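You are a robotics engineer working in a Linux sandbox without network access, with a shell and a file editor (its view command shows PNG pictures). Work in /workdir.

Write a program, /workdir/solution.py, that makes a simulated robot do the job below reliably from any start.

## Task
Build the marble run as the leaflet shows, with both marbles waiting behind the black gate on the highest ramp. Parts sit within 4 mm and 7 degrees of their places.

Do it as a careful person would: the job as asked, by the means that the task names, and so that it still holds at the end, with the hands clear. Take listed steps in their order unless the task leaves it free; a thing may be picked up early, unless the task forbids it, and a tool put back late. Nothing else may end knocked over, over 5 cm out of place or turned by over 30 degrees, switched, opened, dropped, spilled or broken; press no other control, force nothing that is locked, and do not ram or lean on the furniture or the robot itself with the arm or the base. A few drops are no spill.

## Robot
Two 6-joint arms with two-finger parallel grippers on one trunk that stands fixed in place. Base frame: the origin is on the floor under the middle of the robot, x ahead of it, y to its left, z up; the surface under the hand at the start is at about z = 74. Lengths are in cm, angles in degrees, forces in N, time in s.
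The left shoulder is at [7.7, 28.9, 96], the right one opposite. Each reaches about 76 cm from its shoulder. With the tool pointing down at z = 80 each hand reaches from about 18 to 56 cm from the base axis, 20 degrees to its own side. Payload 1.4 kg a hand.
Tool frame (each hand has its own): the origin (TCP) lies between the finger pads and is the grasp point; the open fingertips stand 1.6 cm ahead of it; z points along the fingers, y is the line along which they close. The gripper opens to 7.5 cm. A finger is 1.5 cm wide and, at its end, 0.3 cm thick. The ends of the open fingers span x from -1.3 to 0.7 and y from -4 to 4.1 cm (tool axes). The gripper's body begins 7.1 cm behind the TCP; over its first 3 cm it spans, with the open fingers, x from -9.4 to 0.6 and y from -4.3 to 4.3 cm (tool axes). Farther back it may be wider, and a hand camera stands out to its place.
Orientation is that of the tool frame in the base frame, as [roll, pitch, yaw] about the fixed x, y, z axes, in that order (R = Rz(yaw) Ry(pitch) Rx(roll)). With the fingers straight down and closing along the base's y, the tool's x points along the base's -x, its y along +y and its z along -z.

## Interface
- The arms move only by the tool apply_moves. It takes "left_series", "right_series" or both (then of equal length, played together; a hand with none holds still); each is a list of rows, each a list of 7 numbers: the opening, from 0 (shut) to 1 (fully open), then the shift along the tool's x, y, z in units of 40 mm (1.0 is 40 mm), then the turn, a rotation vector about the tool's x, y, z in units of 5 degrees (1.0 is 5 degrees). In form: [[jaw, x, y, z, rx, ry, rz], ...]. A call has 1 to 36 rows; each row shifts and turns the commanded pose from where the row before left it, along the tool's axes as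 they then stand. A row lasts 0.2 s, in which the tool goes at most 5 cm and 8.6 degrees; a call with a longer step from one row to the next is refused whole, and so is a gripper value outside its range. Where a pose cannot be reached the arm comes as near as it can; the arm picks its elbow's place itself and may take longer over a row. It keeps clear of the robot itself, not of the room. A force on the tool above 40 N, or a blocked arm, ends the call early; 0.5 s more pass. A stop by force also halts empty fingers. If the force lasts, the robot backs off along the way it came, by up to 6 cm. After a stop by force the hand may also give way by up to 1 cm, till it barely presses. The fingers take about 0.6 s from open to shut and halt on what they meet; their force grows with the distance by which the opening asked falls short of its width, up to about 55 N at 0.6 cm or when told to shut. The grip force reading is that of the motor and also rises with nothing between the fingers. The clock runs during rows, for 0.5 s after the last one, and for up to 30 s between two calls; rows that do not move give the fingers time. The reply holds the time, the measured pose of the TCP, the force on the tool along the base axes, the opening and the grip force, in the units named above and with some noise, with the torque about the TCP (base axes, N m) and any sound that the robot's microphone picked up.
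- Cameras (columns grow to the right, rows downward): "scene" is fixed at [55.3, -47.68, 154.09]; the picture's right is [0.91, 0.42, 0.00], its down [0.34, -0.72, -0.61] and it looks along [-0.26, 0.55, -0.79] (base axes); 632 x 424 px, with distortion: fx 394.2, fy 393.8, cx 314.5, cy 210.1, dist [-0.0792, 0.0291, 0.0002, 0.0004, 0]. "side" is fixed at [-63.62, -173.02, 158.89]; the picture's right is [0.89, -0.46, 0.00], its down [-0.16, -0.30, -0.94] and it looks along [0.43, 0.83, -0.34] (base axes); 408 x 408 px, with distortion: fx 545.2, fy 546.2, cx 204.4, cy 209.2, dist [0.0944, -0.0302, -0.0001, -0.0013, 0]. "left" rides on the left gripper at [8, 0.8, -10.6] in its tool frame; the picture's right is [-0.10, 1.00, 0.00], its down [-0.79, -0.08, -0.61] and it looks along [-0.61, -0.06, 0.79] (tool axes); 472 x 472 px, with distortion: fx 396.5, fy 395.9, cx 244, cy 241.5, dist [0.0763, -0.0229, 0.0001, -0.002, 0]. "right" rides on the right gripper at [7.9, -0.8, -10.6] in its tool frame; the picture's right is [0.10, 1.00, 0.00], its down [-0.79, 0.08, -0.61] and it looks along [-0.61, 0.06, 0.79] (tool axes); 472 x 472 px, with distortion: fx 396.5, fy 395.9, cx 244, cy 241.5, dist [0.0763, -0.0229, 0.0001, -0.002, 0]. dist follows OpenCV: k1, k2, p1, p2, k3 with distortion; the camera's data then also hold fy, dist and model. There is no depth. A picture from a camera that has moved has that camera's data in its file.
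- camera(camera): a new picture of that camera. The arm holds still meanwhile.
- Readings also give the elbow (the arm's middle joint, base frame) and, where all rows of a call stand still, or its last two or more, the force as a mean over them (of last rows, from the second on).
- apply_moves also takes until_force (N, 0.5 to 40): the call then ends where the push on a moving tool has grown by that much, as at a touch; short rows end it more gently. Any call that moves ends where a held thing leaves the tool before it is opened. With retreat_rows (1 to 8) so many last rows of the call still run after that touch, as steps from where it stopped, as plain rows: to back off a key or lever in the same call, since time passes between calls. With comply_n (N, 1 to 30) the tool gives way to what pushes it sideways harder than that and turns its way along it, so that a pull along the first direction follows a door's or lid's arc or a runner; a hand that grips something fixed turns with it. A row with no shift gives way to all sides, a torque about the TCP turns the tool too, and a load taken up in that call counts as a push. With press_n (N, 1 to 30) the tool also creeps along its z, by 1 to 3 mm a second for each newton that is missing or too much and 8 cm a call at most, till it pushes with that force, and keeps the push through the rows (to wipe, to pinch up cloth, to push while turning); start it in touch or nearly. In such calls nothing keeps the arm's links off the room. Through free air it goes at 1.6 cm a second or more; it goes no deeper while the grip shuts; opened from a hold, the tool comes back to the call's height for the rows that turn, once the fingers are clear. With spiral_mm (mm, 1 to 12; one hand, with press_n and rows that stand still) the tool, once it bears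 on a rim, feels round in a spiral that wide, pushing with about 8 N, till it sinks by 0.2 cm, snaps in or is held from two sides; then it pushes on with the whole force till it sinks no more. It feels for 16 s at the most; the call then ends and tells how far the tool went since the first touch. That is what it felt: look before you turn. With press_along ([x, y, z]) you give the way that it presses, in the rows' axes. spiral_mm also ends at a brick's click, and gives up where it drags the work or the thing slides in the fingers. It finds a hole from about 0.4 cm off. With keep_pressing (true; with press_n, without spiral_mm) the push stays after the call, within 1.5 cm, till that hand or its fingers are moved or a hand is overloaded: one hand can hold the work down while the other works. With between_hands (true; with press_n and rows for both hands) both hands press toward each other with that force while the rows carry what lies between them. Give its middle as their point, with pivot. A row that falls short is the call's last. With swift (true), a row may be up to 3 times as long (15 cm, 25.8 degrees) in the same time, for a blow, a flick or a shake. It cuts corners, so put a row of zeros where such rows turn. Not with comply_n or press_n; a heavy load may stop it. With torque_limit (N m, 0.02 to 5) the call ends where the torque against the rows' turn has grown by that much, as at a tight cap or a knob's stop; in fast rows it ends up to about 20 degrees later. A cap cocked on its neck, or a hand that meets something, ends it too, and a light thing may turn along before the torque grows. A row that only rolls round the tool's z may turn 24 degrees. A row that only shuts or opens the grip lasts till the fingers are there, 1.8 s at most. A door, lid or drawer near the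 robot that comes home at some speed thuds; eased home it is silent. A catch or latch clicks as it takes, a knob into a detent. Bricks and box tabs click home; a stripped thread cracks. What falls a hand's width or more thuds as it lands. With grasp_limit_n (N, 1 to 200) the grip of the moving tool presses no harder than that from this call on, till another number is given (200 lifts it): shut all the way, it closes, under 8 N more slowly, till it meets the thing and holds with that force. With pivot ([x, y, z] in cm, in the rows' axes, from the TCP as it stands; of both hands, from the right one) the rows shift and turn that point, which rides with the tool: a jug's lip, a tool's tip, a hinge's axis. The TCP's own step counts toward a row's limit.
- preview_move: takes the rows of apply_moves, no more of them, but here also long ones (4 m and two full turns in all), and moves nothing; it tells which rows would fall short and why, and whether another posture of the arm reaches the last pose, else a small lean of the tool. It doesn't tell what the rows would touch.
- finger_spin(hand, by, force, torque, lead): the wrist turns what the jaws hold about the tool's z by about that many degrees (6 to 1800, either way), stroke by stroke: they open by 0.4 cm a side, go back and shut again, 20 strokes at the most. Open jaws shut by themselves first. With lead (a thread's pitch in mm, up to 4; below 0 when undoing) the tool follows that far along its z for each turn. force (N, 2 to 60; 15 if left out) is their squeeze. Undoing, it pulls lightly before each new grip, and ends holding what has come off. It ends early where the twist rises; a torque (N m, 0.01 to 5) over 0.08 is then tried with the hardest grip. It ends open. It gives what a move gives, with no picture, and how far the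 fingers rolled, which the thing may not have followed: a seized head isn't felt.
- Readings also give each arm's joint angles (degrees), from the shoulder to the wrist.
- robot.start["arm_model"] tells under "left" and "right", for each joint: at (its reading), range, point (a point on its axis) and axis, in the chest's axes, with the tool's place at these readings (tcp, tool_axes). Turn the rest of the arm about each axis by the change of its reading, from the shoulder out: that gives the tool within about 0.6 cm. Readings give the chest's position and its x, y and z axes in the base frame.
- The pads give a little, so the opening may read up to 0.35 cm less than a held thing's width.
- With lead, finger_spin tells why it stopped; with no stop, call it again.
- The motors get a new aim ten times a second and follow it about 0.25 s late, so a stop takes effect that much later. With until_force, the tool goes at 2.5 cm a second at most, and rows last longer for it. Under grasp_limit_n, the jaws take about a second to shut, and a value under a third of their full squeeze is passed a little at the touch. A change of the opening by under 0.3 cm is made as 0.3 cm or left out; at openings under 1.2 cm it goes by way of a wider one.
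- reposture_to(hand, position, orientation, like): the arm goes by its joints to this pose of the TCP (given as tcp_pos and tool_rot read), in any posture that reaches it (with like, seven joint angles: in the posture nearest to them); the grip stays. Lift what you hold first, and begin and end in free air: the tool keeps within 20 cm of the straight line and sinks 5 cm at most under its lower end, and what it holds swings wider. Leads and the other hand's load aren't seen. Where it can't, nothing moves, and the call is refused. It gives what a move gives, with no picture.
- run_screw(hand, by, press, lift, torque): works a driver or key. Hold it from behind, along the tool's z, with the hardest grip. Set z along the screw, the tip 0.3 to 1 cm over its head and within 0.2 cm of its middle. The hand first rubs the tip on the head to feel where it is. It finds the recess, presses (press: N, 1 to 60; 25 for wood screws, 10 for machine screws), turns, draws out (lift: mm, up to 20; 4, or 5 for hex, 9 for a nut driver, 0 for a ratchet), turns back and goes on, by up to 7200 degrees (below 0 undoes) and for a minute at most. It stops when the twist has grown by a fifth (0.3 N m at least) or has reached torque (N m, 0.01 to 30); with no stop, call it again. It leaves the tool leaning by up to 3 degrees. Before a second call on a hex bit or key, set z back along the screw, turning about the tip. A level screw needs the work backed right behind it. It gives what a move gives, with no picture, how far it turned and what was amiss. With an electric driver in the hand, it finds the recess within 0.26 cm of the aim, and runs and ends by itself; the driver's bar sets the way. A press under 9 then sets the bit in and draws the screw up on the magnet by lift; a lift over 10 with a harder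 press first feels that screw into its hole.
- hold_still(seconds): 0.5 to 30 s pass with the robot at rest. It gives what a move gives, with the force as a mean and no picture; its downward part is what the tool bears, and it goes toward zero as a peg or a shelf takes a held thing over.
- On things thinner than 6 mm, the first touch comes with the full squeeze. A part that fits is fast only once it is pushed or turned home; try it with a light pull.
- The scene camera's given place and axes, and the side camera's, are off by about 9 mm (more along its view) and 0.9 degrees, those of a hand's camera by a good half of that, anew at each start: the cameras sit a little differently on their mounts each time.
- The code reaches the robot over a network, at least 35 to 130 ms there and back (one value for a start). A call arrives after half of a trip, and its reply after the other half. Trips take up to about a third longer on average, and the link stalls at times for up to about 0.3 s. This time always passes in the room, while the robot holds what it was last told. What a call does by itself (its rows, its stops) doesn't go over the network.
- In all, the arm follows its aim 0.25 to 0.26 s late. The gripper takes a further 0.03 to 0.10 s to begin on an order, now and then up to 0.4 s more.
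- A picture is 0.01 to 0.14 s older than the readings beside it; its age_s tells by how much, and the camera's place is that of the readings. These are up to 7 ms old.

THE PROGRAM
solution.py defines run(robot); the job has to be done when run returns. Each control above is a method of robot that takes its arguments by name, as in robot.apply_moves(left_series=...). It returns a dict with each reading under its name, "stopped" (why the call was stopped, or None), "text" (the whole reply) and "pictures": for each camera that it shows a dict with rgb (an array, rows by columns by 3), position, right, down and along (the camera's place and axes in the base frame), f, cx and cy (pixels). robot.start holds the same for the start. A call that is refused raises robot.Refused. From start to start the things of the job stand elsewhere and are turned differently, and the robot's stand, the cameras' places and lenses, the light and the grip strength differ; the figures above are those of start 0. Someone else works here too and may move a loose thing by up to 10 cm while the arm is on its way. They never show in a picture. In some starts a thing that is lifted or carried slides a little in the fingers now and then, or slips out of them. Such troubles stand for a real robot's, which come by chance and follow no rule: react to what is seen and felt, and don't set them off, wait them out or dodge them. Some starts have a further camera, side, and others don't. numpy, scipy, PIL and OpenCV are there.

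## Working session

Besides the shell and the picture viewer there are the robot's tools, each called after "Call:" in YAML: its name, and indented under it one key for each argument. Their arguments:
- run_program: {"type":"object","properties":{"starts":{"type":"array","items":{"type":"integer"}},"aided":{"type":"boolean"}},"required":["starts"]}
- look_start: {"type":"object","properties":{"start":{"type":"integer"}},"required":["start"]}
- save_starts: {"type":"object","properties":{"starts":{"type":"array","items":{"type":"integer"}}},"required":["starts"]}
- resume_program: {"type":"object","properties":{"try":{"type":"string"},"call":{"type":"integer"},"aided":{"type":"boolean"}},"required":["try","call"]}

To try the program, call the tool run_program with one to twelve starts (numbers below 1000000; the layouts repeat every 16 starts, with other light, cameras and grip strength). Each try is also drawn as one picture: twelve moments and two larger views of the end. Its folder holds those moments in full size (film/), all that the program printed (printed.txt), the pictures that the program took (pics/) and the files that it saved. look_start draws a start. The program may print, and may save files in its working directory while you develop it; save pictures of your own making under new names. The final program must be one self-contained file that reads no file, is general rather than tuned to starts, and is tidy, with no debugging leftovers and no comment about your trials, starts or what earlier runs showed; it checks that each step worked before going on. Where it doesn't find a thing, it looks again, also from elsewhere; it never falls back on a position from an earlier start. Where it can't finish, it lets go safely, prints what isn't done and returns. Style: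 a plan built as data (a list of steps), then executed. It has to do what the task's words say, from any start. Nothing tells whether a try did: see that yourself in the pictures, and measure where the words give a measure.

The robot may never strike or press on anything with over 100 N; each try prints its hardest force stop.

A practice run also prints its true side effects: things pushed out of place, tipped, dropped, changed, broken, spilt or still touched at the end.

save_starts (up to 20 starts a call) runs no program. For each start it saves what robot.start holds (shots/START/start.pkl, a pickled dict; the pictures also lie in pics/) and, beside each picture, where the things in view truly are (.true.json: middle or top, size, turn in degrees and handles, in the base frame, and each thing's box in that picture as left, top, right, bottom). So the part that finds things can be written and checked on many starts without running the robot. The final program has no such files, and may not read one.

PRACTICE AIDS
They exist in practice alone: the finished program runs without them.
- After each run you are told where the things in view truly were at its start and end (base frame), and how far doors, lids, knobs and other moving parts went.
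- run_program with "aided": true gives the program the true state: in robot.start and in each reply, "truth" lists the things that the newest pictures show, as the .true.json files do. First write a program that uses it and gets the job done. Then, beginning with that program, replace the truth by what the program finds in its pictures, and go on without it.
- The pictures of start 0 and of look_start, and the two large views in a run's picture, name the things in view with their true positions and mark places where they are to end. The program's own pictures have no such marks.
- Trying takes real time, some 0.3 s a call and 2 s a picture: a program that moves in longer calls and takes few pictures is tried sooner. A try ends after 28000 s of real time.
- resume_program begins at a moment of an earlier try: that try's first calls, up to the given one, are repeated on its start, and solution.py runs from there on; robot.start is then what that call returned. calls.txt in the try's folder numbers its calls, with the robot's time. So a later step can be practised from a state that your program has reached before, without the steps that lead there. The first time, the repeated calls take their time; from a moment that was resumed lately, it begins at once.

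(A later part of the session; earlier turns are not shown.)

```bash
cd /workdir && cat src/g_plan.py
```

```text
# ---------------------------------------------------------------- planning

LOOK_BACK = 7.0             # how far before a grasp the hand stops to look
LIFT = 4.5                  # how far a part is first moved from where it stood
MEETING = ((22, -12, 99), (38, 12, 113))        # where one hand may pass a part to the other
HAND_OVER = 3.0             # what that costs, against grasps that are awkward or tight
# turn: which symmetry of the part is meant; away: the way by which the open hand comes and goes.
Hold = collections.namedtuple('Hold', 'arm grasp turn cost away', defaults=[backed])
Site = collections.namedtuple('Site', 'pose rise watch')        # watch: the point to keep in sight
PARKS = [np.array([*angles, 75, 90, 0.0]) for angles in (
    (-42, -38, 87), (-30, -35, 85), (5, -35, 85), (-15, -10, 65), (5, -10, 65))]


class Planner:
    """Chooses postures and paths that keep clear of everything known."""

    def __init__(self, world):
        self.world = world
        self.random = np.random.default_rng(0)
        self.failed = collections.Counter()
        self.slack = 0.0            # how much of the usual room round a grasp is done without

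    def way(self, arm, goal, caution=1.0):
        """Legs of a joint path to a posture, each with its pace; None if there is none."""
        load = [dot for thing in self.world.carried(arm) for dot in apply(thing.local, thing.kind.dots)]
        margin, opening = caution * (3.0 if arm.calibrated else 5.0), arm.width if load else arm.opening

        def clear(qs):
            return self.world.clearance(arm, qs, opening, (), load, self.world.other(arm).q)

        ends = np.array([arm.q, goal])
        at_ends, places = clear(ends), arm.tool(ends)[:, :3, 3]

        def leg(a, b):
            path = np.linspace(a, b, int(arm.lengths(np.linspace(a, b, 6)).sum() / 1.5) + 2)
            tcp = arm.tool(path)[:, :3, 3]
            if arm.chain.room(path).min() < min(2, arm.chain.room(ends).min() - 0.1):
                return None
            away = np.linalg.norm(tcp[:, None] - places, axis=2)
            need = np.minimum(at_ends, 0.7 * caution * at_ends) - 0.2 + 0.15 * caution * away
            need = np.minimum(need.min(axis=1), margin)
            if (clear(path[::4]) < need[::4]).any():
                return None
            gaps = clear(path)
            pace = np.clip(0.6 * ndimage.minimum_filter1d(gaps, 5), 0.9, 3.6)
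            return (path, pace[1:]) if (gaps >= need).all() else None

        legs = {}
        for vias in itertools.islice(self.detours(arm, *ends), 120):
            stops = [tuple(q) for q in (arm.q, *vias, goal)]
            for pair in zip(stops, stops[1:]):
                if pair not in legs:
                    legs[pair] = leg(*pair)
                if legs[pair] is None:
                    break
            else:
                qs = [q for a, b in zip(stops, stops[1:]) for q in np.linspace(a, b, 10)[1:]]
                if not (arm.wary and any(arm.refused(qs, opening))):
                    return [legs[pair] for pair in zip(stops, stops[1:])]
        return None

    def detours(self, arm, start, goal):
        """Lists of postures to pass through, the plainest first."""
        def higher(q):
            tool = arm.tool(q)
            straight, room = arm.joints_for(np.array([raised(tool, 6), backed(tool, 6), raised(tool, 13)]))
            return [*straight[room > 3], *(q - np.eye(6)[1] * lift for lift in (12, 25, 40))]

        yield []
        firsts, lasts = higher(start), higher(goal)
        for via in lasts + firsts + PARKS:
            yield [via]
        yield from sorted(itertools.product(firsts, lasts), key=lambda two: np.abs(two[0] - start).sum()
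                          + np.abs(two[1] - goal).sum())
        yield from itertools.product(firsts[:1], PARKS, lasts[:1])
        while True:
            first, last = (vias[self.random.integers(len(vias))] for vias in (firsts, lasts))
            middle = (first + last) / 2 + self.random.normal(size=6) * (20, 15, 15, 15, 20, 25)
            yield [first, middle - np.eye(6)[1] * 10, last][self.random.integers(2):]

    def viewpoints(self, arm, point, distances, margin, slopes=(15, 30, 45)):
        """Postures from which the hand's camera looks down at a point, the steepest first."""
        eyes = []
        for slope, distance, side, roll in itertools.product(
                slopes, distances, range(0, 360, 30), range(-60, 61, 30)):
            axes = turn(EZ * side) @ turn(EY * (180 - slope)) @ turn(EZ * (roll + 90))
            eyes.append(pose(point - distance * axes[:, 2], axes @ turn(-13 * EX)))
        qs, room = arm.joints_for(np.array(eyes) @ inverse(arm.mount))
        qs = qs[(room > 5) & (np.abs(qs[:, 4] - 90) < 45)]
        return qs[self.world.clearance(arm, qs, 7.5) > margin] if len(qs) else qs

    def side_views(self, arm, thing, foot, ray, seated):
        """Postures, the best first, from which an arm sees across a ray what the other one holds.

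        They leave that one room to go on to the posture seated.
        """
        world, other = self.world, thing.carrier
        qs = self.viewpoints(arm, foot, (20, 26, 32), 3.0, (15, 30, 45, 60, 72))
        if not len(qs):
            return qs
        eyes = (arm.tool(qs) @ arm.mount)[:, :3, 3]
        along = np.abs(unit(foot - eyes) @ ray)
        hidden = sum(world.screened(eyes, point, [thing], [other]) for point in (foot, thing.centre)) / 2
        costs = along ** 2 + 1.5 * hidden + np.linalg.norm(foot - eyes, axis=1) / 60 + (eyes - foot)[:, 2] / 100
        gaps = np.minimum(*(world.clearance(arm, qs, 7.5, partner=q) for q in (other.q, seated)))
        usable = (along < 0.8) & (hidden < 0.7) & (gaps > 4)
        return qs[usable][np.argsort(costs[usable])]

    def park(self, arm, eye):
        """The resting posture that hides the least of the table from the scene camera."""
        table = np.array(list(itertools.product(range(20, 66, 5), range(-45, 46, 5), [TABLE + 3])))
        rays = unit(table - eye)

        def hidden(q):
            tool = arm.tool(q)
            to = np.r_[arm.balls(q), apply(tool, [(-3, 0, -8), (-1, 0, -2)])] - eye
            return (((to ** 2).sum(axis=1) - (rays @ to.T) ** 2) < 6 ** 2).any(axis=1).sum()

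        return min(PARKS, key=lambda q: hidden(q) + 0.1 * q[0])

    @staticmethod
    def awkward(arm, qs, room):
        """A cost for postures near a limit, with a bent wrist, or with the camera looking level."""
        tools = arm.tool(qs)
        tilt = np.degrees(np.arccos(np.clip(-tools[..., 2, 2], -1, 1)))
        gaze = (tools @ arm.mount)[..., 2, 2]
        return (np.maximum(9 - room, 0) / 5 + np.abs(qs[..., 4] - 90) / 150 + np.abs(qs[..., 5]) / 500
                + tilt / 100 + 2 * np.maximum(gaze + 0.6, 0))

    def holds(self, arm, thing, grasps, site, taken=False):
        """The best way, for each grasp, in which an arm can take a part from a site or leave it there.

        A grasp never comes out quite as planned, so less is asked of one that is already taken.
        """
        best, (place, rise, watch) = {}, site
        least_room, least_gap = (0.8, 0.05 - self.slack) if taken else (2.5, 0.2 - self.slack)
        jaws = {(grasp.width, grasp.opening) for grasp in grasps}
        for away, (width, opening) in itertools.product((withdrawn, raised, eased), jaws):
            pairs = [(i, same) for i, grasp in enumerate(grasps) for same in thing.kind.same
                     if grasp.opening == opening and i not in best]
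            if not pairs:
                continue
            tools = place @ np.array([same @ grasps[i].tool for i, same in pairs])
            qs, room = arm.joints_for(np.stack([tools, away(tools, 3), away(tools, LOOK_BACK),
                                                raised(tools, rise / 2), raised(tools, rise)], axis=1))
            room = room.min(axis=1)
            able = np.flatnonzero((room > least_room) & ((tools[:, 2, 2] < -0.7) | (away is withdrawn)))
            if len(able):
                able = able[self.world.clearance(arm, qs[able, 0], opening, [thing]) > least_gap]
            if not len(able):
                continue
            gaps = self.world.clearance(arm, qs[able].reshape(-1, 6), opening, [thing])
            gaps = (gaps.reshape(-1, 5) - (0, 0.1, 0.3, 0.1, 0.2)).min(axis=1)
            for narrow in (width, (width + opening) / 2):
                gaps = np.minimum(gaps, self.world.clearance(arm, qs[able, 0], narrow, [thing]))
            costs = self.awkward(arm, qs[able, 0], room[able]) + 2 * np.maximum(1.2 - gaps, 0)
            costs += 1.5 * self.world.screened((tools[able] @ arm.mount)[:, :3, 3], watch, [thing])
            costs += [self.failed[self.key(arm, tool)] for tool in tools[able]]
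            for cost, gap_left, k in sorted(zip(costs, gaps, able)):
                i, same = pairs[k]
                way = [*np.linspace(arm.aim, qs[k, 2], 5), *qs[k, 1::-1]]
                if gap_left > least_gap and i not in best:
                    if not (self.world.daring and arm.refused(way, opening)[-1]):
                        best[i] = Hold(arm, grasps[i], same, cost, away)
        return best

    def opening(self, arm, grasp, thing, path):
        """The widest opening that leaves the fingers as much room outside as toward the part."""
        def room(opening):
            return self.world.clearance(arm, path, opening, [thing], (), self.world.other(arm).q).min()

        least = room(grasp.opening) - 0.05
        for opening in np.minimum(grasp.opening + np.array([2.0, 1.4, 0.8, 0.4]), 7.5):
            if room(opening) > min(least, (opening - grasp.width) / 2 - 0.2):
                return opening
        return grasp.opening

    def resting_site(self, thing, near):
        """A free place near a point where a held part can be laid down, and the hand's way off.

        If the part cannot be laid as it rests by itself, it is let go just over the ground as it hangs.
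        """
        world, arm, kind = self.world, thing.carrier, thing.kind
        grasp, (base,) = arm.grasp._replace(tool=inverse(thing.local)), world.named('base')
        hanging = pose(axes=turn(180 * EX)) @ thing.local
        hanging = raised(hanging, max(-apply(hanging, kind.corners)[:, 2].min(), 2))
        spots = sorted(itertools.product(range(29, 55, 5), range(-40, 41, 5)),
                       key=lambda spot: np.linalg.norm(spot - near[:2]))
        for rests, room in ((kind.rests, 3.0), (kind.rests, 1.2), ([hanging], 1.2)):
            for rest, spot, yaw in itertools.product(rests, spots, range(0, 360, 45)):
                place = flat(*spot, world.ground(np.r_[spot, 0])[1] + 0.3, yaw) @ rest
                level = {world.ground(corner) for corner in apply(place, kind.box.corners)}
                dots = apply(raised(place, room), kind.dots)[None]
                if (len(level) == 1 and (base, DECK) not in level
                        and world.distances(dots, np.zeros(1), [thing]) > room):
                    hold = self.holds(arm, thing, [grasp], Site(place, LIFT, place[:3, 3])).get(0)
                    if hold:
                        return place @ hold.turn, hold.away
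        raise Trouble(f'no place to lay the {thing.name} down')

    def takes(self, thing):
        """The ways, the best first, in which a hand can take a loose part with all the usual room."""
        self.slack, self.world.daring = 0.0, 0.0
        site = Site(thing.pose, thing.kind.lift, thing.centre)
        holds = [hold for arm in self.world.arms for hold in self.holds(arm, thing, thing.kind.grasps, site).values()]
        return sorted((hold for hold in holds if hold.cost < 5), key=lambda hold: hold.cost + hold.grasp.cost)

    def cornered(self, marble):
        """Whether a marble lies so near the robot's platform that neither hand can get round it."""
        return STAND[0].distance(marble.centre + 8 * EZ) < 8 and not self.takes(marble)

    def courses(self, marble):
        """Headings and distances by which a marble would roll into the open, the best first."""
        found = []
        for heading, distance in itertools.product(range(-80, 81, 10), (3, 5, 7, 9)):
            course = apply(flat(*marble.centre, heading), np.outer(np.linspace(0, distance, 6), EX))
            gaps = np.min([thing.kind.distance(apply(inverse(thing.pose), course - 0.7 * EZ))
                           for thing in self.world.things if thing is not marble], axis=0)
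            room = min(gaps[-1], STAND[0].distance(course[-1] + 8 * EZ) - 2.5)
            if room > 2.5 and gaps[1:].min() > MARBLE:
                found.append((0.1 * distance - room, heading, distance))
        return [course[1:] for course in sorted(found)]

    def stroke(self, post, marble):
        """Poses, about a marble's place, in which a held post comes behind it, pushes it, and leaves."""
        clearance, arm, kind = self.world.clearance, post.carrier, post.kind
        spot, load = pose(marble.centre), apply(post.local, kind.dots)
        for (heading, distance), tip, lean in itertools.product(
                self.courses(marble), (0, 15, -15), (35, -35, 50, -50, 20, -20, 60, -60, 0)):
            leaning = pose(axes=turn(tip * EY) @ turn(lean * EX)) @ pose((kind.corners[:, 2].max() - 0.8) * EZ)
            leaning = raised(leaning, 0.5 - MARBLE - apply(leaning, kind.corners)[:, 2].min())
            start, end = (flat(0, 0, 0, heading) @ pose((x - MARBLE - 1) * EX) @ leaning for x in (-0.9, distance))
            places = np.array([backed(start, -5), start, end, backed(end, -5)])
            for same in kind.same if STAND[0].distance(apply(spot @ places, kind.dots)).min() > 1.1 else ():
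                qs, room = arm.joints_for(spot @ places @ same @ inverse(post.local))
                path = np.concatenate([np.linspace(a, b, 4) for a, b in zip(qs, qs[1:])])
                if (room.min() > 4 and clearance(arm, path, arm.width, [marble]).min() > 0.8
                        and clearance(arm, path, arm.width, [marble], load).min() > 0.3):
                    return places @ same
        return None

    @staticmethod
    def key(arm, tool):
        """Grasps that come from about the same side count as one when they fail."""
        return arm.name, *np.rint(tool[:3, :2].ravel() * 1.5), *np.rint(tool[:3, 3] / 8)

    @functools.lru_cache(None)
    def offers(self, arm):
        """Postures in which an arm can hold a part out to the other, and to which it then backs off."""
        tools = np.tile(np.eye(4), (12000, 1, 1))
        tools[:, :3, :3] = Rotation.random(len(tools), self.random).as_matrix()
        tools[:, :3, 3] = self.random.uniform(*MEETING, (len(tools), 3))
        qs, room = arm.joints_for(np.stack([tools, backed(tools, LOOK_BACK)], axis=1))
        return qs[(room.min(axis=1) > 6) & (tools[:, 2, 2] < 0.2)][:600]

    @staticmethod
    def backdrop(arm, tools):
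        """A cost for tool poses whose camera sees what is held against anything but the table."""
        eyes = (tools @ arm.mount)[:, :3, 3]
        rays = unit(tools[:, :3, 3] - eyes)
        spots = eyes + rays * (eyes[:, 2:] - TABLE) / np.maximum(-rays[:, 2:], 0.05)
        return ramp_up(np.abs(spots[:, :2] - (47, 0)) - (17, 32), 0, 12).max(axis=1)

    def hand_overs(self, giver, grasp, thing, wanted):
        """Those of the wanted grasps by which the other hand can take over: index, hold, postures."""
        taker, kind = self.world.other(giver), thing.kind
        offers, dark = self.offers(giver), 4 if thing.name == 'gate' else 0.5
        tools, body = giver.tool(offers[:, 0]), hand_shape(grasp.opening, False)
        strain = self.awkward(giver, offers[:, 0], giver.chain.room(offers[:, 0]))
        strain += dark * self.backdrop(giver, tools)
        for i, same in itertools.product(wanted, kind.same[::len(kind.same) // 40 + 1]):
            second = kind.grasps[i]
            across = inverse(grasp.tool) @ same @ second.tool
            dots, radii = hand_dots(second.opening)
            dots = apply(np.array([across, backed(across, 3), pose((0, 0, 3)) @ across]), dots)
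            gap_left = np.inf
            for solid in body.solids[::-1]:
                gap_left = min(gap_left, (solid.distance(dots) - radii).min())
                if gap_left < 0.4:
                    break
            else:
                takes = tools @ across
                qs, room = taker.joints_for(np.stack([takes, backed(takes, LOOK_BACK)], axis=1))
                room = room.min(axis=1)
                costs = strain + self.awkward(taker, qs[:, 0], room) + 2 * dark * self.backdrop(taker, takes)
                order = [k for k in np.argsort(costs + 99 * (room < 7))[:12] if room[k] > 7]
                costs[order] += [4 * self.failed[self.key(taker, takes[k])] for k in order]
                order.sort(key=lambda k: costs[k])
                if order:
                    eye = (backed(across, 4) @ taker.mount)[:3, 3]
                    beyond = eye + 2 * (apply(inverse(grasp.tool), kind.dots) - eye)
                    cost = (costs[order[0]] / 4 + HAND_OVER + max(1.5 - gap_left, 0)
                            + dark * body.hides(eye, beyond).mean())
                    yield i, Hold(taker, second, same, cost), list(zip(offers[order], qs[order]))

    def meeting(self, first, hold, thing, postures):
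        """The first of the giver's postures at which both arms keep clear of all else."""
        clearance, load = self.world.clearance, apply(inverse(first.grasp.tool), thing.kind.dots)
        for (offer, retreat), reaches in postures:
            apart = np.linalg.norm(hold.arm.balls(reaches)[:, :, None] - first.arm.balls(offer), axis=3)
            if ((apart - BALL_RADII - BALL_RADII[:, None]).min() > 2
                    and clearance(first.arm, offer[None], first.grasp.opening, [thing], load) > 3
                    and clearance(first.arm, retreat[None], 7.5, [thing]) > 1.5
                    and clearance(hold.arm, reaches, hold.grasp.opening, [thing]).min() > 3
                    and clearance(hold.arm, reaches[1:], hold.grasp.opening, [thing], partner=offer) > 1):
                return offer
        return None

    def choose(self, things, seat):
        """The first of some parts that can be brought to a seat, and how; with less room if need be."""
        for (self.slack, self.world.daring), thing in itertools.product(((0, 0), (0.4, 0), (0.4, 1.3)), things):
            actions = self.route(thing, seat)
            if actions:
                return thing, actions
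        return None, None

    def route(self, thing, seat):
        """The cheapest actions that bring a part to its seat: (verb, hold, the giver's posture)."""
        queue, count = [], itertools.count()
        usable = [grasp for grasp in thing.kind.grasps if self.slack or grasp.cost < TRICKY]
        ends = {arm: self.holds(arm, thing, usable, seat) for arm in self.world.arms}
        least = {arm: min((end.cost + end.grasp.cost for end in found.values()), default=np.inf)
                 for arm, found in ends.items()}

        def push(estimate, *entry):
            if estimate < np.inf:
                heapq.heappush(queue, (estimate, next(count), *entry))

        def reached(cost, hold, end, actions):
            if end:
                push(cost + end.cost + end.grasp.cost, 'done', cost, end, [*actions, ('put', end, None)], None)
            push(cost + HAND_OVER + 0.5 + least[self.world.other(hold.arm)], 'once', cost, hold, actions, None)
            if len(actions) < 2:
                push(cost + 2 * HAND_OVER + 3 + least[hold.arm], 'twice', cost, hold, actions, None)

        if thing.carrier in self.world.arms:
            arm = thing.carrier
            grasp = arm.grasp._replace(tool=inverse(thing.local))
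            reached(0, Hold(arm, grasp, None, 0), self.holds(arm, thing, [grasp], seat, True).get(0), [])
        else:
            site = Site(thing.pose, thing.kind.lift, thing.centre)
            for arm in self.world.arms:
                for i, hold in self.holds(arm, thing, usable, site).items():
                    reached(hold.cost + 0.5 * hold.grasp.cost, hold, ends[arm].get(i), [('take', hold, None)])
        effort, passed = 0, set()
        while queue and effort < 30000:
            _, _, verb, cost, hold, actions, extra = heapq.heappop(queue)
            other = self.world.other(hold.arm)
            if verb == 'done':
                return actions
            if verb == 'pass':
                first, i, postures = extra
                offer = None if (hold.arm, i) in passed else self.meeting(first, hold, thing, postures)
                if offer is not None:
                    passed.add((hold.arm, i))
                    reached(cost, hold, ends[hold.arm].get(i), [*actions, ('pass', hold, offer)])
            else:
                wanted = ends[other] if verb == 'once' else range(len(usable))
                effort += len(wanted)
                for i, second, postures in self.hand_overs(hold.arm, hold.grasp, thing, wanted):
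                    end = ends[other].get(i)
                    rest = end.cost + end.grasp.cost if end else HAND_OVER + least[hold.arm]
                    push(cost + second.cost + rest, 'pass', cost + second.cost, second, actions, (hold, i, postures))
        return None
```

```bash
cd /workdir && ./lg 059_start294668 | grep -nE "marble|stroke|TROUBLE|no direct|not done|DEAD" | cut -c1-200 | tail -50
```

```text
18:[83c 32p 43s] ASTRAY marble [17.43 -13.33 75.25] doubt 1.2
24:[92c 35p 52s] stroke blue post [17.43 -13.33 75.25] None
34:[113c 42p 59s] ASTRAY marble [17.43 -13.33 75.25] doubt 1.2
40:[124c 45p 65s] TROUBLE the ramp has slid in the fingers
67:[171c 59p 79s] ASTRAY marble [17.43 -13.33 75.25] doubt 1.2
73:[179c 62p 88s] stroke green post [17.43 -13.33 75.25] (array([.78, -3.13, 3.78]), array([.6 , -.1 , .79]), array([3.95, 6.84, .]))
75:[182c 63p 88s] forget marble [17.43 -13.33 75.25]
85:[217c 77p 99s] ASTRAY marble [17.39 -13.15 75.2] doubt .5
100:[246c 88p 112s] ASTRAY marble [17.39 -13.15 75.2] doubt .5
107:[259c 91p 122s] stroke yellow post [17.39 -13.15 75.2] (array([1.26, -4.36, 5.14]), array([.5 , -.29, .82]), array([4.95, 8.57, .]))
109:[262c 92p 123s] forget marble [17.39 -13.15 75.2]
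203:[563c 210p 185s] WORK first marble
204:[575c 215p 192s] ASTRAY marble [17.39 -13.32 75.15] doubt .5
205:[575c 215p 193s] route marble [17.39 -13.32 75.15] None
206:[575c 215p 206s] route marble [17.39 -13.32 75.15] None
207:[903c 215p 218s] route marble [17.39 -13.32 75.15] None
208:[903c 215p 222s] TROUBLE no direct way to bring a marble to its place
209:[903c 215p 222s] WORK first marble
210:[905c 216p 225s] ASTRAY marble [17.51 -13.11 75.15] doubt .3
211:[905c 216p 226s] route marble [17.51 -13.11 75.15] None
212:[905c 216p 235s] route marble [17.51 -13.11 75.15] None
213:[952c 216p 245s] route marble [17.51 -13.11 75.15] None
214:[952c 216p 248s] TROUBLE no direct way to bring a marble to its place
215:[952c 216p 248s] WORK first marble
216:[954c 217p 252s] ASTRAY marble [17.48 -13.09 75.15] doubt .3
217:[954c 217p 252s] route marble [17.48 -13.09 75.15] None
218:[954c 217p 261s] route marble [17.48 -13.09 75.15] None
219:[999c 217p 271s] route marble [17.48 -13.09 75.15] None
220:[999c 217p 276s] forget marble [17.48 -13.09 75.15]
221:[999c 217p 276s] TROUBLE no direct way to bring a marble to its place
222:[999c 217p 276s] WORK first marble
223:[1010c 222p 282s] ASTRAY marble [17.6 -13.22 75.25] doubt .5
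224:[1010c 222p 283s] route marble [17.6 -13.22 75.25] None
225:[1010c 222p 293s] route marble [17.6 -13.22 75.25] None
226:[1051c 222p 303s] route marble [17.6 -13.22 75.25] None
227:[1051c 222p 306s] TROUBLE no direct way to bring a marble to its place
228:[1051c 222p 306s] WORK first marble
229:[1054c 223p 310s] ASTRAY marble [17.6 -13.22 75.25] doubt .7
230:[1054c 223p 310s] route marble [17.6 -13.22 75.25] None
231:[1054c 223p 320s] route marble [17.6 -13.22 75.25] None
232:[1214c 223p 331s] route marble [17.6 -13.22 75.25] None
233:[1214c 223p 336s] TROUBLE no direct way to bring a marble to its place
234:[1214c 223p 336s] WORK first marble
235:[1216c 224p 340s] ASTRAY marble [17.6 -13.22 75.25] doubt .7
236:[1216c 224p 340s] route marble [17.6 -13.22 75.25] None
237:[1216c 224p 351s] route marble [17.6 -13.22 75.25] None
238:[1441c 224p 363s] route marble [17.6 -13.22 75.25] None
239:[1441c 224p 366s] forget marble [17.6 -13.22 75.25]
240:[1441c 224p 366s] TROUBLE no direct way to bring a marble to its place
241:[1441c 224p 366s] TROUBLE the first marble cannot be put in its place
```

```bash
cd /workdir && cat src/h_job.py
```

```text
# ---------------------------------------------------------------- the leaflet as data

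# seat: the part's pose on what it rests on; depth: how far it goes into or over that;
# foot: the point of the part that enters first; play: how well that has to be aimed;
# wobble: how far it may then sit off (cm across, cm up, degrees of tilt and of turn);
# let_go: where it is released, from its seat, if it is to roll there by itself;
# rim: the radius of a foot so wide that one edge may stay perched on the mouth.
Step = collections.namedtuple('Step', 'label part on seat depth foot play wobble let_go rim',
                              defaults=[None, 0])


def post_and_ramp(colour):
    post, half = colour + ' post', POSTS[colour] / 2
    return [Step(post, post, 'base', SOCKETS[colour] @ flat(0, 0, half - SOCKET_DEPTH),
                 SOCKET_DEPTH + 0.1, (0, 0, -half), 0.045, (0.04, 0.02, 0.3, 1)),
            Step('ramp on the ' + post, 'ramp', post, flat(0, 0, half - COLLAR_DEPTH),
                 COLLAR_DEPTH, (0, 0, 0), 0.045, (0.12, 0.1, 1.2, 1.5))]


def marble_step(label, x):
    seat, start = (apply(TROUGH, (along, 0, FLOOR + MARBLE + 0.01)) for along in (x, -2.0))
    return Step(label, 'marble', TOP_RAMP, pose(seat), 0, (0, 0, 0), 0.12, (0.2, 0.1, 0.1, 0.1),
                start - seat + 1.4 * EZ)


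FLOOR, TOP_RAMP = 0.31, 'ramp on the red post'
PLAN = [Step('cup', 'cup', 'base', flat(*RING, 0), 0.42, (0, 0, 0), 0.04, (0.08, 0.04, 0.4, 0.1), rim=2.95),
        *post_and_ramp('blue'), *post_and_ramp('green'), *post_and_ramp('yellow'), *post_and_ramp('red'),
        Step('gate', 'gate', TOP_RAMP, pose(apply(TROUGH, (SLOT, 0, FLOOR))),
             1.27, (0, 0, 0), 0.04, (0.1, 0.06, 3, 1.5)),
        marble_step('first marble', SLOT - 0.2 - MARBLE),
        marble_step('second marble', SLOT - 0.2 - 3 * MARBLE)]
STEPS = {step.label: step for step in PLAN}


# ---------------------------------------------------------------- doing the job

MOUNT_SPREAD = (0.3, 0.3, 0.5, 0.3, 0.3, 0.3)
MISFIT = 4.5                # standard deviations by which a sight may disagree with the others
PATIENCE = 80               # how many actions a step may take
TRIES = 14                  # how often a part is tried for its mouth with one grip
MIDDLE = np.array([36, 0])  # where both hands reach best
HOVER = 0.7                 # how far above its mouth a part is lined up
ENGAGED = 1.2               # how far in a part has to be to slide home by itself


class Builder:
    def __init__(self, robot):
        self.world = World(robot)
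        self.planner = Planner(self.world)
        eye = Picture(robot.start['pictures']['scene']).eye[:3, 3]
        self.parks = {arm: self.planner.park(arm, eye) for arm in self.world.arms}
        self.built, self.checked, self.unfound = {}, set(), set()

    # -- getting about

    def travel(self, arm, *goals):
        """Go to the first of some postures to which there is a way."""
        for goal, caution in itertools.product(goals, (1.0, 0.35)):
            legs = self.planner.way(arm, goal, caution)
            if legs:
                for path, pace in legs:
                    arm.follow(path, pace)
                return
        raise Trouble(f'no free way for the {arm.name} arm')

    def reach(self, arm, tool):
        q, room = arm.joints_for(tool)
        if room < 1:
            raise Trouble(f'the {arm.name} arm cannot reach that far')
        self.travel(arm, q)

    def park(self, arm):
        if np.abs(arm.q - self.parks[arm]).max() > 3:
            self.travel(arm, self.parks[arm], *PARKS)

    # -- getting to know the table

    def calibrate(self, arm):
        """Learn the errors of an arm from pictures of the base, which has to stand still meanwhile."""
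        world, base, other = self.world, self.built['base'], self.world.other(arm)
        self.park(other)
        given, doubt = flat(*base.pose[:2, 3], DECK, yaw_of(base.pose)), 0.01 if other.calibrated else 3.0
        sights, views, visited, misfit = [], [], [], 0
        for opening in (7.5, 5.0, 3.0, 6.5, 4.0, 7.5, 5.5, 7.0):
            qs = self.planner.viewpoints(arm, base.pose[:3, 3], (24, 29, 34), 3.0 if sights else 5.0)
            if sights:
                novelty = np.linalg.norm((qs[:, None] - visited) * (1, 1, 1, 1, 1, 0.5), axis=2).min(axis=1)
                order = np.argsort(-novelty)[len(qs) // 8:]
            else:
                order = np.argsort(np.abs(qs[:, 4:] - (90, 0)).sum(axis=1))[len(views):]
            arm.opening = opening
            self.travel(arm, *qs[order[:9:3]])
            picture = world.look(arm)
            visited.append(arm.q)
            views.append((picture, finger_edges(arm.width), []))
            fit = world.find_base(picture, 1.0 if sights else 2.0)
            if fit:
                world.learn_colours(picture, fit.poses[base])
                sights.append((arm.q, inverse(picture.eye) @ fit.poses[base], fit.cover))
                base.pose, misfit = arm.calibrate(sights, given, doubt)
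            if len(sights) == 5 or misfit > MISFIT:
                break
        self.fit_mount(arm, views)
        if sights:
            base.pose, misfit = arm.calibrate(sights, given, doubt)
        if misfit > MISFIT or len(sights) < 3 or (other.calibrated and self.relocate() > 1.2):
            arm.set_errors(0 * arm.errors)
            base.pose = given
            self.relocate()
            raise Trouble(f'the {arm.name} hand does not find the base where it seemed to be')
        arm.calibrated, base.doubt = True, 0.3

    @staticmethod
    def fit_mount(arm, views):
        """Correct the pose of a hand's camera by how it sees the fingers."""
        fit = Fit(views, lambda x: [inverse(arm.mount @ nudge(x))] * len(views), MOUNT_SPREAD, 4000)
        arm.mount = arm.mount @ nudge(fit.x)

    def relocate(self):
        """Find the base afresh, and tell by how many cm it has moved."""
        base = self.built['base']
        for picture in self.glimpses('base'):
            fit = self.world.find_base(picture, 2.0)
            if fit:
                distance, angle = gap(base.pose, fit.poses[base])
                base.pose, base.doubt = fit.poses[base], 0.3
                return max(distance, angle / 3)
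        raise Trouble('the base is not to be seen')

    def overlook(self, point, distance=34, nth=0):
        """A picture of a point from above, by the hand on its side if that can."""
        for arm in sorted(self.world.arms[::1 if point[1] < 0 else -1], key=lambda arm: not arm.calibrated):
            qs = self.planner.viewpoints(arm, point, (distance, distance + 6), 3.0)
            if len(qs):
                plain = np.abs(qs[:, 4:] - (90, 0)).sum(axis=1) + np.arange(len(qs))
                order = self.planner.random.permutation(len(qs)) if nth else np.argsort(plain)
                self.park(self.world.other(arm))
                arm.opening = 7.5
                self.travel(arm, *qs[order[:3]])
                return self.world.look(arm)
        return None

    def glimpses(self, name):
        """Pictures of where a fixture is thought to be, then of other places where it may be."""
        known, area = self.world.named(name), np.reshape(FIXTURES[name], (2, 2)).T
        for nth in range(8):
            spot = known[0].centre[:2] if known and nth < 3 else self.planner.random.uniform(*area)
            picture = self.overlook(np.r_[spot, BOARD + 3], 34, nth)
            if picture:
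                yield picture

    def rise(self, arm):
        """Lift a hand clear of the parts before they are known."""
        arm.follow(np.array([arm.q, arm.q - np.eye(6)[1] * 12]), 3.0)

    def overview(self, names):
        """Find things with the scene camera, which is aligned by whatever is well known."""
        world = self.world
        for arm in world.arms:
            self.park(arm)
        scene = world.look()
        world.things = [thing for thing in world.things if thing.doubt < 0.5]
        for base in world.named('base'):
            world.learn_colours(scene, base.pose)
        world.discover(scene, names)
        if world.missing('base') and not self.inspect('base'):
            raise Trouble('the base is not to be seen')
        self.built['base'], = world.named('base')

    def inspect(self, name):
        """Find a fixture afresh with a hand's camera, and the parts that it holds."""
        world, known = self.world, self.world.named(name)
        parts = [thing for thing in world.things if world.under(thing) in known]
        for picture in self.glimpses(name):
            world.things = [thing for thing in world.things if thing not in known]
            world.discover(picture, [name])
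            for board in world.named(name):
                for thing in parts:
                    thing.pose = board.pose @ inverse(known[0].pose) @ thing.pose
                self.examine(picture, [part for part in HOMES if HOMES[part][0] == name], False)
                return True
            world.things += known
        return False

    def survey(self):
        """Find the base, the boards and the parts, and calibrate both arms."""
        right, left = self.world.arms
        plain = [*FIXTURES, *(name for name in PARTS if name not in ('gate', 'ramp'))]
        for chore, item in [(self.rise, right), (self.rise, left), (self.overview, plain),
                            (self.calibrate, right), (self.overview, plain), (self.inspect, 'post board'),
                            (self.calibrate, left), (self.inspect, 'ramp board')]:
            for tries_left in (2, 1, 0):
                try:
                    chore(item)
                    break
                except Trouble as trouble:
                    print(trouble)
                    if not tries_left:
                        raise

    def lost(self):
        return [name for name in PARTS if self.world.missing(name) and name not in self.unfound]

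    def search(self):
        """Look for missing parts where they last were, with the scene camera, then all over the table."""
        world = self.world
        for thing in list(world.things):
            if thing.name in PARTS and thing.doubt > 0.6 and thing in world.things:
                self.examine(self.overlook(thing.centre, 30, thing.mishaps), [], False)
        places = [world.last_seen[name] for name in self.lost() if name in world.last_seen]
        self.sweep(places, 32, 0)
        if self.lost():
            for arm in world.arms:
                self.park(arm)
            scene = world.look()
            for fallen, name in itertools.product((False, True), self.lost()):
                if world.missing(name):
                    self.sweep(world.hints(scene, name, fallen), 26, 0)
        tour = sorted(TOUR, key=lambda spot: min((np.linalg.norm(spot - place) for place in places), default=0))
        self.sweep(2 * places + tour, 34, 1)
        self.unfound.update(self.lost())
        world.mirages = [thing for thing in world.mirages if thing.name not in self.unfound]

    def sweep(self, spots, distance, nth):
        """Look at some spots for as long as a part is missing."""
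        for spot in spots:
            if self.lost():
                self.examine(self.overlook(spot, distance, nth), self.lost())

    def examine(self, picture, names, fallen=True):
        """Check the known parts against a picture, and look in it for missing ones."""
        if picture:
            lost = self.lost()
            self.world.review(picture, [thing for thing in self.world.things if thing.name in PARTS])
            names = [*names, *(name for name in self.lost() if name not in lost)]
            self.world.discover(picture, names)
            if fallen:
                self.world.discover(picture, names, True)

    # -- close looks

    def seated(self, thing, step, times=1.0):
        """Set a part's pose to its seat, and give the freedom that it has there."""
        across, up, tilt, yaw = times * np.array(step.wobble)
        thing.pose = self.built[step.on].pose @ step.seat
        return Freedom([thing], pose(thing.centre), (across, across, up, tilt, tilt, yaw))

    def sight_build(self, picture, focus='base'):
        """Bring the pose of the base and all on it up to date, as this hand sees it from here."""
        world, base, thing = self.world, self.built['base'], self.built[focus]
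        group = [base, *world.carried(base)]
        centre = pose((picture.arm.pose[:3, 3] + base.centre) / 2)
        freedoms = [] if thing is base else [self.seated(thing, STEPS[focus])]
        for reach in (0.2, 1.0):
            whole = Freedom(group, centre, reach * np.array([1, 1, 1, 1.5, 1.5, 2]))
            fit = world.refit(picture, whole, *freedoms)
            if fit.count < 30:
                return None
            if fit.match > 0.42:
                base.pose, thing.pose = fit.poses[base], fit.poses[thing]
                return fit
        base.doubt = 3.0
        raise Trouble('the base is not where it was')

    def sight_held(self, picture, thing, settled=False, leeway=2.0):
        """Bring a held part's pose up to date; it may have slid or turned between the pads.

        A settled pose is given up only for one that fits clearly better. A part that has
        slid by more than the leeway (cm) calls for a new plan.
        """
        arm, refit, before = thing.carrier, self.world.refit, thing.local
        least = EXPECTED * GOOD_MATCH[thing.name]

        def tried(reach, start=arm.centred(before)):
            thing.local = start
            found = refit(picture, thing.slipping(reach))
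            thing.local = before
            return found

        def merit(found):
            return found.match - 0.03 * gap(found.poses[thing], thing.pose)[0]

        kept = refit(picture, Freedom([thing], thing.pose, [1e-3] * 6), tries=0)
        fit, wider = tried(0.2), tried(0.8)
        if wider.match > max(fit.match + 0.04, least):
            fit = wider
        if gap(fit.poses[thing], thing.pose)[0] > 0.5:
            ray, slid = unit(PAD - arm.mount[:3, 3]) * (1, 0, 1), inverse(arm.pose) @ fit.poses[thing]
            fit = max(fit, *(tried(0.3, pose(k * ray) @ slid) for k in (-1.2, -0.6, 0.6, 1.2)), key=merit)
        if fit.match < kept.match + (0.06 + gap(fit.poses[thing], thing.pose)[1] / 120 if settled else -0.05):
            fit = kept
        if fit.count > 20 and fit.match < least:
            swings = (swung(arm.centred(before), np.r_[0 * EY, angle * EY], PAD) for angle in range(-90, 91, 15))
            fit = max((tried(0.8, start) for start in swings), key=lambda fit: fit.score)
            if fit.match < GOOD_MATCH[thing.name]:
                fit = kept
                if not settled:
                    raise Trouble(f'the {thing.name} is not seen in the hand')
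        thing.pose, corners = fit.poses[thing], thing.kind.corners
        if np.linalg.norm(apply(thing.local, corners) - apply(before, corners), axis=1).max() > leeway:
< truncated lines 302-462 >
...   def check(self, step):
        """Look from several sides whether a built part sits right; other parts in sight count too."""
        thing, verdicts, place = self.built[step.label], collections.Counter(), None
        for nth in range(4):
            picture = self.overlook(thing.centre, 28, nth)
            verdict, seen = self.verdict(picture, step) if picture else ('hidden', None)
            verdicts[verdict] += 1
            place = place if seen is None else seen
            if verdict == 'right' or verdicts['askew'] > 1:
                break
        if not verdicts['right'] and verdicts['askew'] + verdicts['gone'] > 1:
            del self.built[step.label]
            thing.pass_to(None)
            self.checked -= {step.on, PLAN[PLAN.index(step) - 1].label}
            if place is None:
                self.world.forget(thing)
            else:
                thing.pose = place
            raise Trouble(f'the {thing.name} does not sit as the leaflet shows')
        self.checked.add(step.label)
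        self.checked.update(other.label for other in PLAN if picture and other.label not in self.checked
                            and other.label in self.built and self.verdict(picture, other)[0] == 'right')

    def lay_down(self, thing, near=None):
        """Free a hand by laying its part on a free place."""
        with self.as_built():
            place, away = self.planner.resting_site(thing, thing.centre if near is None else near)
        arm, tool = thing.carrier, place @ inverse(thing.local)
        self.park(self.world.other(arm))
        self.reach(arm, raised(tool, LIFT))
        arm.slide(tool, 0.6)
        self.let_go(arm, thing, away)
        self.world.forget(thing)

    def set_down(self, thing):
        """Free a hand that can go nowhere else, as low as it can sink."""
        arm = thing.carrier
        path = arm.line(raised(arm.pose, TABLE - arm.pose[2, 3]), True)
        gaps = self.world.clearance(arm, path, arm.width, (), apply(thing.local, thing.kind.dots))
        free = np.cumprod(gaps > 0.3).sum()
        if free > 1:
            arm.follow(path[:free], 0.9)
        self.let_go(arm, thing, raised)

    # -- the course of the job

    def held(self):
        return [thing for thing in self.world.things if thing.carrier in self.world.arms]

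    @contextlib.contextmanager
    def as_built(self):
        """Plan, for a while, as though the whole run stood already."""
        world, things, parts = self.world, self.world.things, dict(self.built)
        for step in PLAN:
            if step.label not in parts:
                parts[step.label] = Thing(step.part, world.kinds[step.part], parts[step.on].pose @ step.seat)
                parts[step.label].doubt = 0.8
        world.things = things + [part for part in parts.values() if part not in things]
        try:
            yield
        finally:
            world.things = things

    def astray(self, thing):
        """Whether a loose part has to be taken first: it is on the base, or the growing run would shut it in."""
        ground = self.world.under(thing)
        if thing.name != 'marble' or ground or thing.carrier or thing.in_the_open:
            return ground is self.built['base']
        with self.as_built():
            thing.in_the_open = bool(self.planner.takes(thing))
        return not thing.in_the_open

    def relay(self, things):
        """Lay one of these parts where both hands reach it; those that none can take get a new look."""
        for thing in things:
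            for hold in () if thing.carrier else self.planner.takes(thing)[:1]:
                self.take(hold, thing)
            if thing.carrier:
                return self.lay_down(thing, MIDDLE)
            thing.doubt, thing.mishaps = 0.7, thing.mishaps + 1
            if thing.mishaps > 2:
                self.world.forget(thing)

    def work(self, step):
        """One action toward a step of the plan."""
        world = self.world
        if step.label in self.built:
            return self.check(step)
        for thing in self.held():
            if thing.name != step.part or thing.mishaps > 2:
                self.lay_down(thing)
        if not self.held():
            self.unfound.discard(step.part)
            self.search()
        world.settle()
        strays = [] if self.held() else [thing for thing in world.things if self.astray(thing)]
        for thing in strays:
            for hold in () if thing.name == step.part else self.planner.takes(thing):
                return self.take(hold, thing)
        things = [thing for thing in world.named(step.part) if thing not in self.built.values()]
        things = [thing for thing in things if thing in strays] or things
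        things = self.held() or sorted(things, key=lambda thing: (not thing.refound, -abs(thing.centre[1])))
        seat = self.seat(step)
        site = Site(seat, step.depth + 3, apply(seat, step.foot) + (step.depth + 0.3) * EZ)
        thing, actions = self.planner.choose(things, site)
        if not actions:
            self.relay(things)
            raise DeadEnd(f'no direct way to bring a {step.part} to its place' if things
                          else f'no {step.part} is found')
        verb, hold, offer = actions[0]
        if verb == 'take':
            self.take(hold, thing)
            for marble in world.named('marble') if 'post' in thing.name else ():
                if self.planner.cornered(marble):
                    self.rake(thing, marble)
        elif verb == 'pass':
            self.hand_over(hold, thing, offer)
        else:
            self.put(hold, thing, step)

    def recover(self):
        """After trouble: note what has left the hands, and find again the fixtures that may have moved."""
        world, base = self.world, self.built['base']
        for thing in self.held():
            arm = thing.carrier
            thing.mishaps += 1
            arm.grip(0, thing.kind.force)
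            if arm.width < max(arm.grasp.width - 0.8, 0.15):
                world.forget(thing)
        if base.doubt > 1.2:
            self.relocate()
        for name in BOARDS:
            if any(board.doubt > 1.2 for board in world.named(name)):
                self.inspect(name)

    def build(self):
        """Work through the plan; a step that goes wrong is looked at afresh."""
        effort, troubled = collections.Counter(), False
        while to_do := [step for step in PLAN if step.label not in self.checked]:
            effort[to_do[0].label] += 1
            if effort[to_do[0].label] > PATIENCE:
                raise Trouble(f'the {to_do[0].label} cannot be put in its place')
            try:
                if troubled:
                    troubled = False
                    self.recover()
                self.work(to_do[0])
            except Trouble as trouble:
                print(f'{to_do[0].label}: {trouble}')
                effort[to_do[0].label] += trouble.weight
                troubled = True

    def finish(self):
        """Leave the hands empty and clear, and tell what is not done."""
        for chore in (self.lay_down, self.lay_down, self.set_down):
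            for thing in self.held():
                with reporting():
                    chore(thing)
        for arm in self.world.arms * 2:
            with reporting():
                self.park(arm)
        undone = [step.label for step in PLAN if step.label not in self.checked]
        print('Not done: ' + ', '.join(undone) if undone else 'The marble run is built.')


class Placing:
    """A held part on its way into its seat, steered by the hand's camera.

    A camera judges distance worst. Where that tells, the other hand helps by looking from the side.
    """

    def __init__(self, builder, thing, step):
        self.builder, self.world, self.thing, self.step = builder, builder.world, thing, step
        self.arm, self.helper = thing.carrier, None
        self.bias = np.eye(4)           # the part's pose as the helper sees it, on its seeming one
        self.offset = np.zeros(3)       # how far beside the mouth the try is aimed

    def goal(self, height):
        """The tool's pose that has the part so high over its seat."""
        place = pose(self.offset + height * EZ) @ self.builder.seat(self.step)
        return place @ inverse(self.thing.local @ self.bias)

    @property
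    def foot(self):
        return apply(self.thing.local @ self.bias, self.step.foot)

    @property
    def off(self):
        """Where the part's foot is, from its seat."""
        return apply(self.arm.pose, self.foot) - apply(self.goal(0), self.foot)

    @property
    def height(self):
        return self.off[2]

    @property
    def perch(self):
        """How much higher than its middle the foot's edge is, by a clear tilt of the part."""
        up = self.thing.pose[:3, 2] @ self.builder.seat(self.step)[:3, :3]
        tilt = np.linalg.norm(up[:2])
        return self.step.rim * tilt if tilt > 0.03 else 0

    @property
    def ray(self):
        """The way in which the hand's camera sees the part's foot."""
        return self.arm.pose[:3, :3] @ unit(self.foot - self.arm.mount[:3, 3])

    def sight(self, settled=True):
        picture = self.world.look(self.arm)
        if not (settled and (self.thing.edge_on or self.helper)):
            self.builder.sight_held(picture, self.thing, settled)
        fit = self.builder.sight_build(picture, self.step.on)
        if self.helper and not self.sight_aside(picture, self.world.look(self.helper), fit.count if fit else 30):
            self.builder.sight_held(picture, self.thing, settled)

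    def sight_aside(self, own, aside, count):
        """Fit the part to the pictures of both hands; the own one shows the build by count samples."""
        world, thing, base = self.world, self.thing, self.builder.built['base']
        if world.realign(aside, [base, *world.carried(base)], (0.4, 0.4, 0.5, 0.7, 0.7, 0.7)).match < 0.4:
            return False
        pad, up = self.arm.pose @ pose(PAD), unit(np.cross(self.ray, self.arm.pose[:3, 1]))
        axes, start = np.c_[self.ray, np.cross(up, self.ray), up], thing.pose

        def places(x):
            held = pad @ nudge(x[:6]) @ inverse(pad) @ start
            return held, pose(axes @ x[6:]) @ held

        fit = Fit([(picture, thing.kind.shape, world.hiders(picture, thing)) for picture in (own, aside)],
                  lambda x: [inverse(picture.eye) @ place for picture, place in zip((own, aside), places(x))],
                  (0.25, 0.02, 0.25, 0.2, 4, 0.3, 0.4, 0.04 + 6 / count, 0.1 + 6 / count), 3000)
        if fit.count < 20 or len(fit.outlines[1]) < 15 or fit.match < 0.85 * GOOD_MATCH[thing.name]:
            return False
        thing.pose, seen = places(fit.x)
        self.bias = inverse(thing.pose) @ seen
        return True

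    def call_helper(self):
        """Bring the other hand to a new side view, if there is one."""
        other, foot = self.world.other(self.arm), apply(self.arm.pose, self.foot)
        qs = self.builder.planner.side_views(other, self.thing, foot, self.ray, self.arm.joints_for(self.goal(0))[0])
        with contextlib.suppress(Trouble):
            other.opening = 7.5
            self.builder.travel(other, *[q for q in qs if np.abs(q - other.q).max() > 25][:4])
            self.helper = other

    def line_up(self, height, sinking):
        near = self.step.play * np.array([1, 1, 3])
        for _ in range(10):
            self.sight()
            if (sinking and self.height < height
                    or self.arm.trim(self.goal(height), self.foot, near, 1.5, sinking)):
                break
        if np.linalg.norm(self.arm.miss(self.goal(height), self.foot, sinking)[0][:2]) > 0.7:
            raise Trouble(f'the {self.thing.name} cannot be lined up')

    def press(self, lined_up, height):
        """Push on toward a height, with the hand over the seat as it was lined up."""
        tool = pose(self.offset) @ self.builder.seat(self.step) @ inverse(lined_up)
        self.arm.slide(raised(tool, self.arm.pose[2, 3] - tool[2, 3] + height - self.height), 0.35, free=False)
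        self.arm.relax()
        self.sight()

    def enter(self):
        """Line the part up just over the mouth, sink it in by the shoulder alone, and press it home."""
        arm, mouth = self.arm, self.step.depth
        q, _ = arm.joints_for(self.goal(mouth))
        slope = arm.chain.slopes(q, apply(self.goal(mouth), self.foot))[:3, 1]
        q[1] += HOVER / slope[2]
        arm.slide(arm.tool(q), 0.6)
        self.line_up(mouth, True)
        lined_up = self.thing.local @ self.bias
        straight = np.linalg.norm(slope[:2] / slope[2]) < 0.15
        arm.sink(self.foot, max(self.height - mouth + (0.9 if straight else 0.35), 0.1))
        if straight:
            self.sight()
        else:
            self.press(lined_up, mouth - 1.0)
        for beyond in (0.4, 0.9):
            if 0.2 < self.height < mouth - 0.25:
                self.press(lined_up, -beyond)

    def seek(self):
        """Try for the mouth, first where it seems to be, then on a spiral drawn out along the camera's view."""
        mouth = self.step.depth
        for nth in range(TRIES):
            if nth % 4 == 1 or not nth and (self.ray[2] > -0.6 or self.thing.edge_on):
                self.call_helper()
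                self.sight()
            level = self.ray * (1, 1, 0)
            along, across = (0.1 + 0.5 * level @ level) * unit(level), 0.08 * unit(np.cross(EZ, level))
            radius, angle = math.sqrt(max(nth - 1, 0) / TRIES), 2.4 * nth
            self.offset = radius * (math.cos(angle) * along + math.sin(angle) * across)
            self.enter()
            if np.linalg.norm(self.off[:2]) > 1.3:
                raise Trouble(f'the {self.thing.name} has slid off beside its seat')
            if self.height + self.perch < max(mouth - ENGAGED, min(0.35 + 0.03 * nth, mouth * (0.3 + 0.15 * nth))):
                return
            self.arm.slide(self.goal(mouth + 1.6), 0.6)
            self.sight()
        raise Trouble(f'the {self.thing.name} does not go in')

    def insert(self):
        """Bring the part to where it is let go; after trouble, draw it straight up again."""
        arm = self.arm
        try:
            self.sight(False)
            arm.grasp = arm.grasp._replace(cost=arm.grasp.cost + 4)     # a second time, a new grip may do better
            if self.step.depth:
                self.seek()
            else:
                arm.slide(self.goal(0), 0.6)
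                self.line_up(0, False)
        except Trouble:
            arm.retreat(raised, self.step.depth + 3)
            raise


def run(robot):
    builder = Builder(robot)
    try:
        builder.survey()
        builder.build()
        builder.checked -= {step.label for step in PLAN if step.part in ('cup', 'ramp', 'marble')}
        builder.build()
    except Trouble as trouble:
        print(f'Giving up: {trouble}')
    builder.finish()
```

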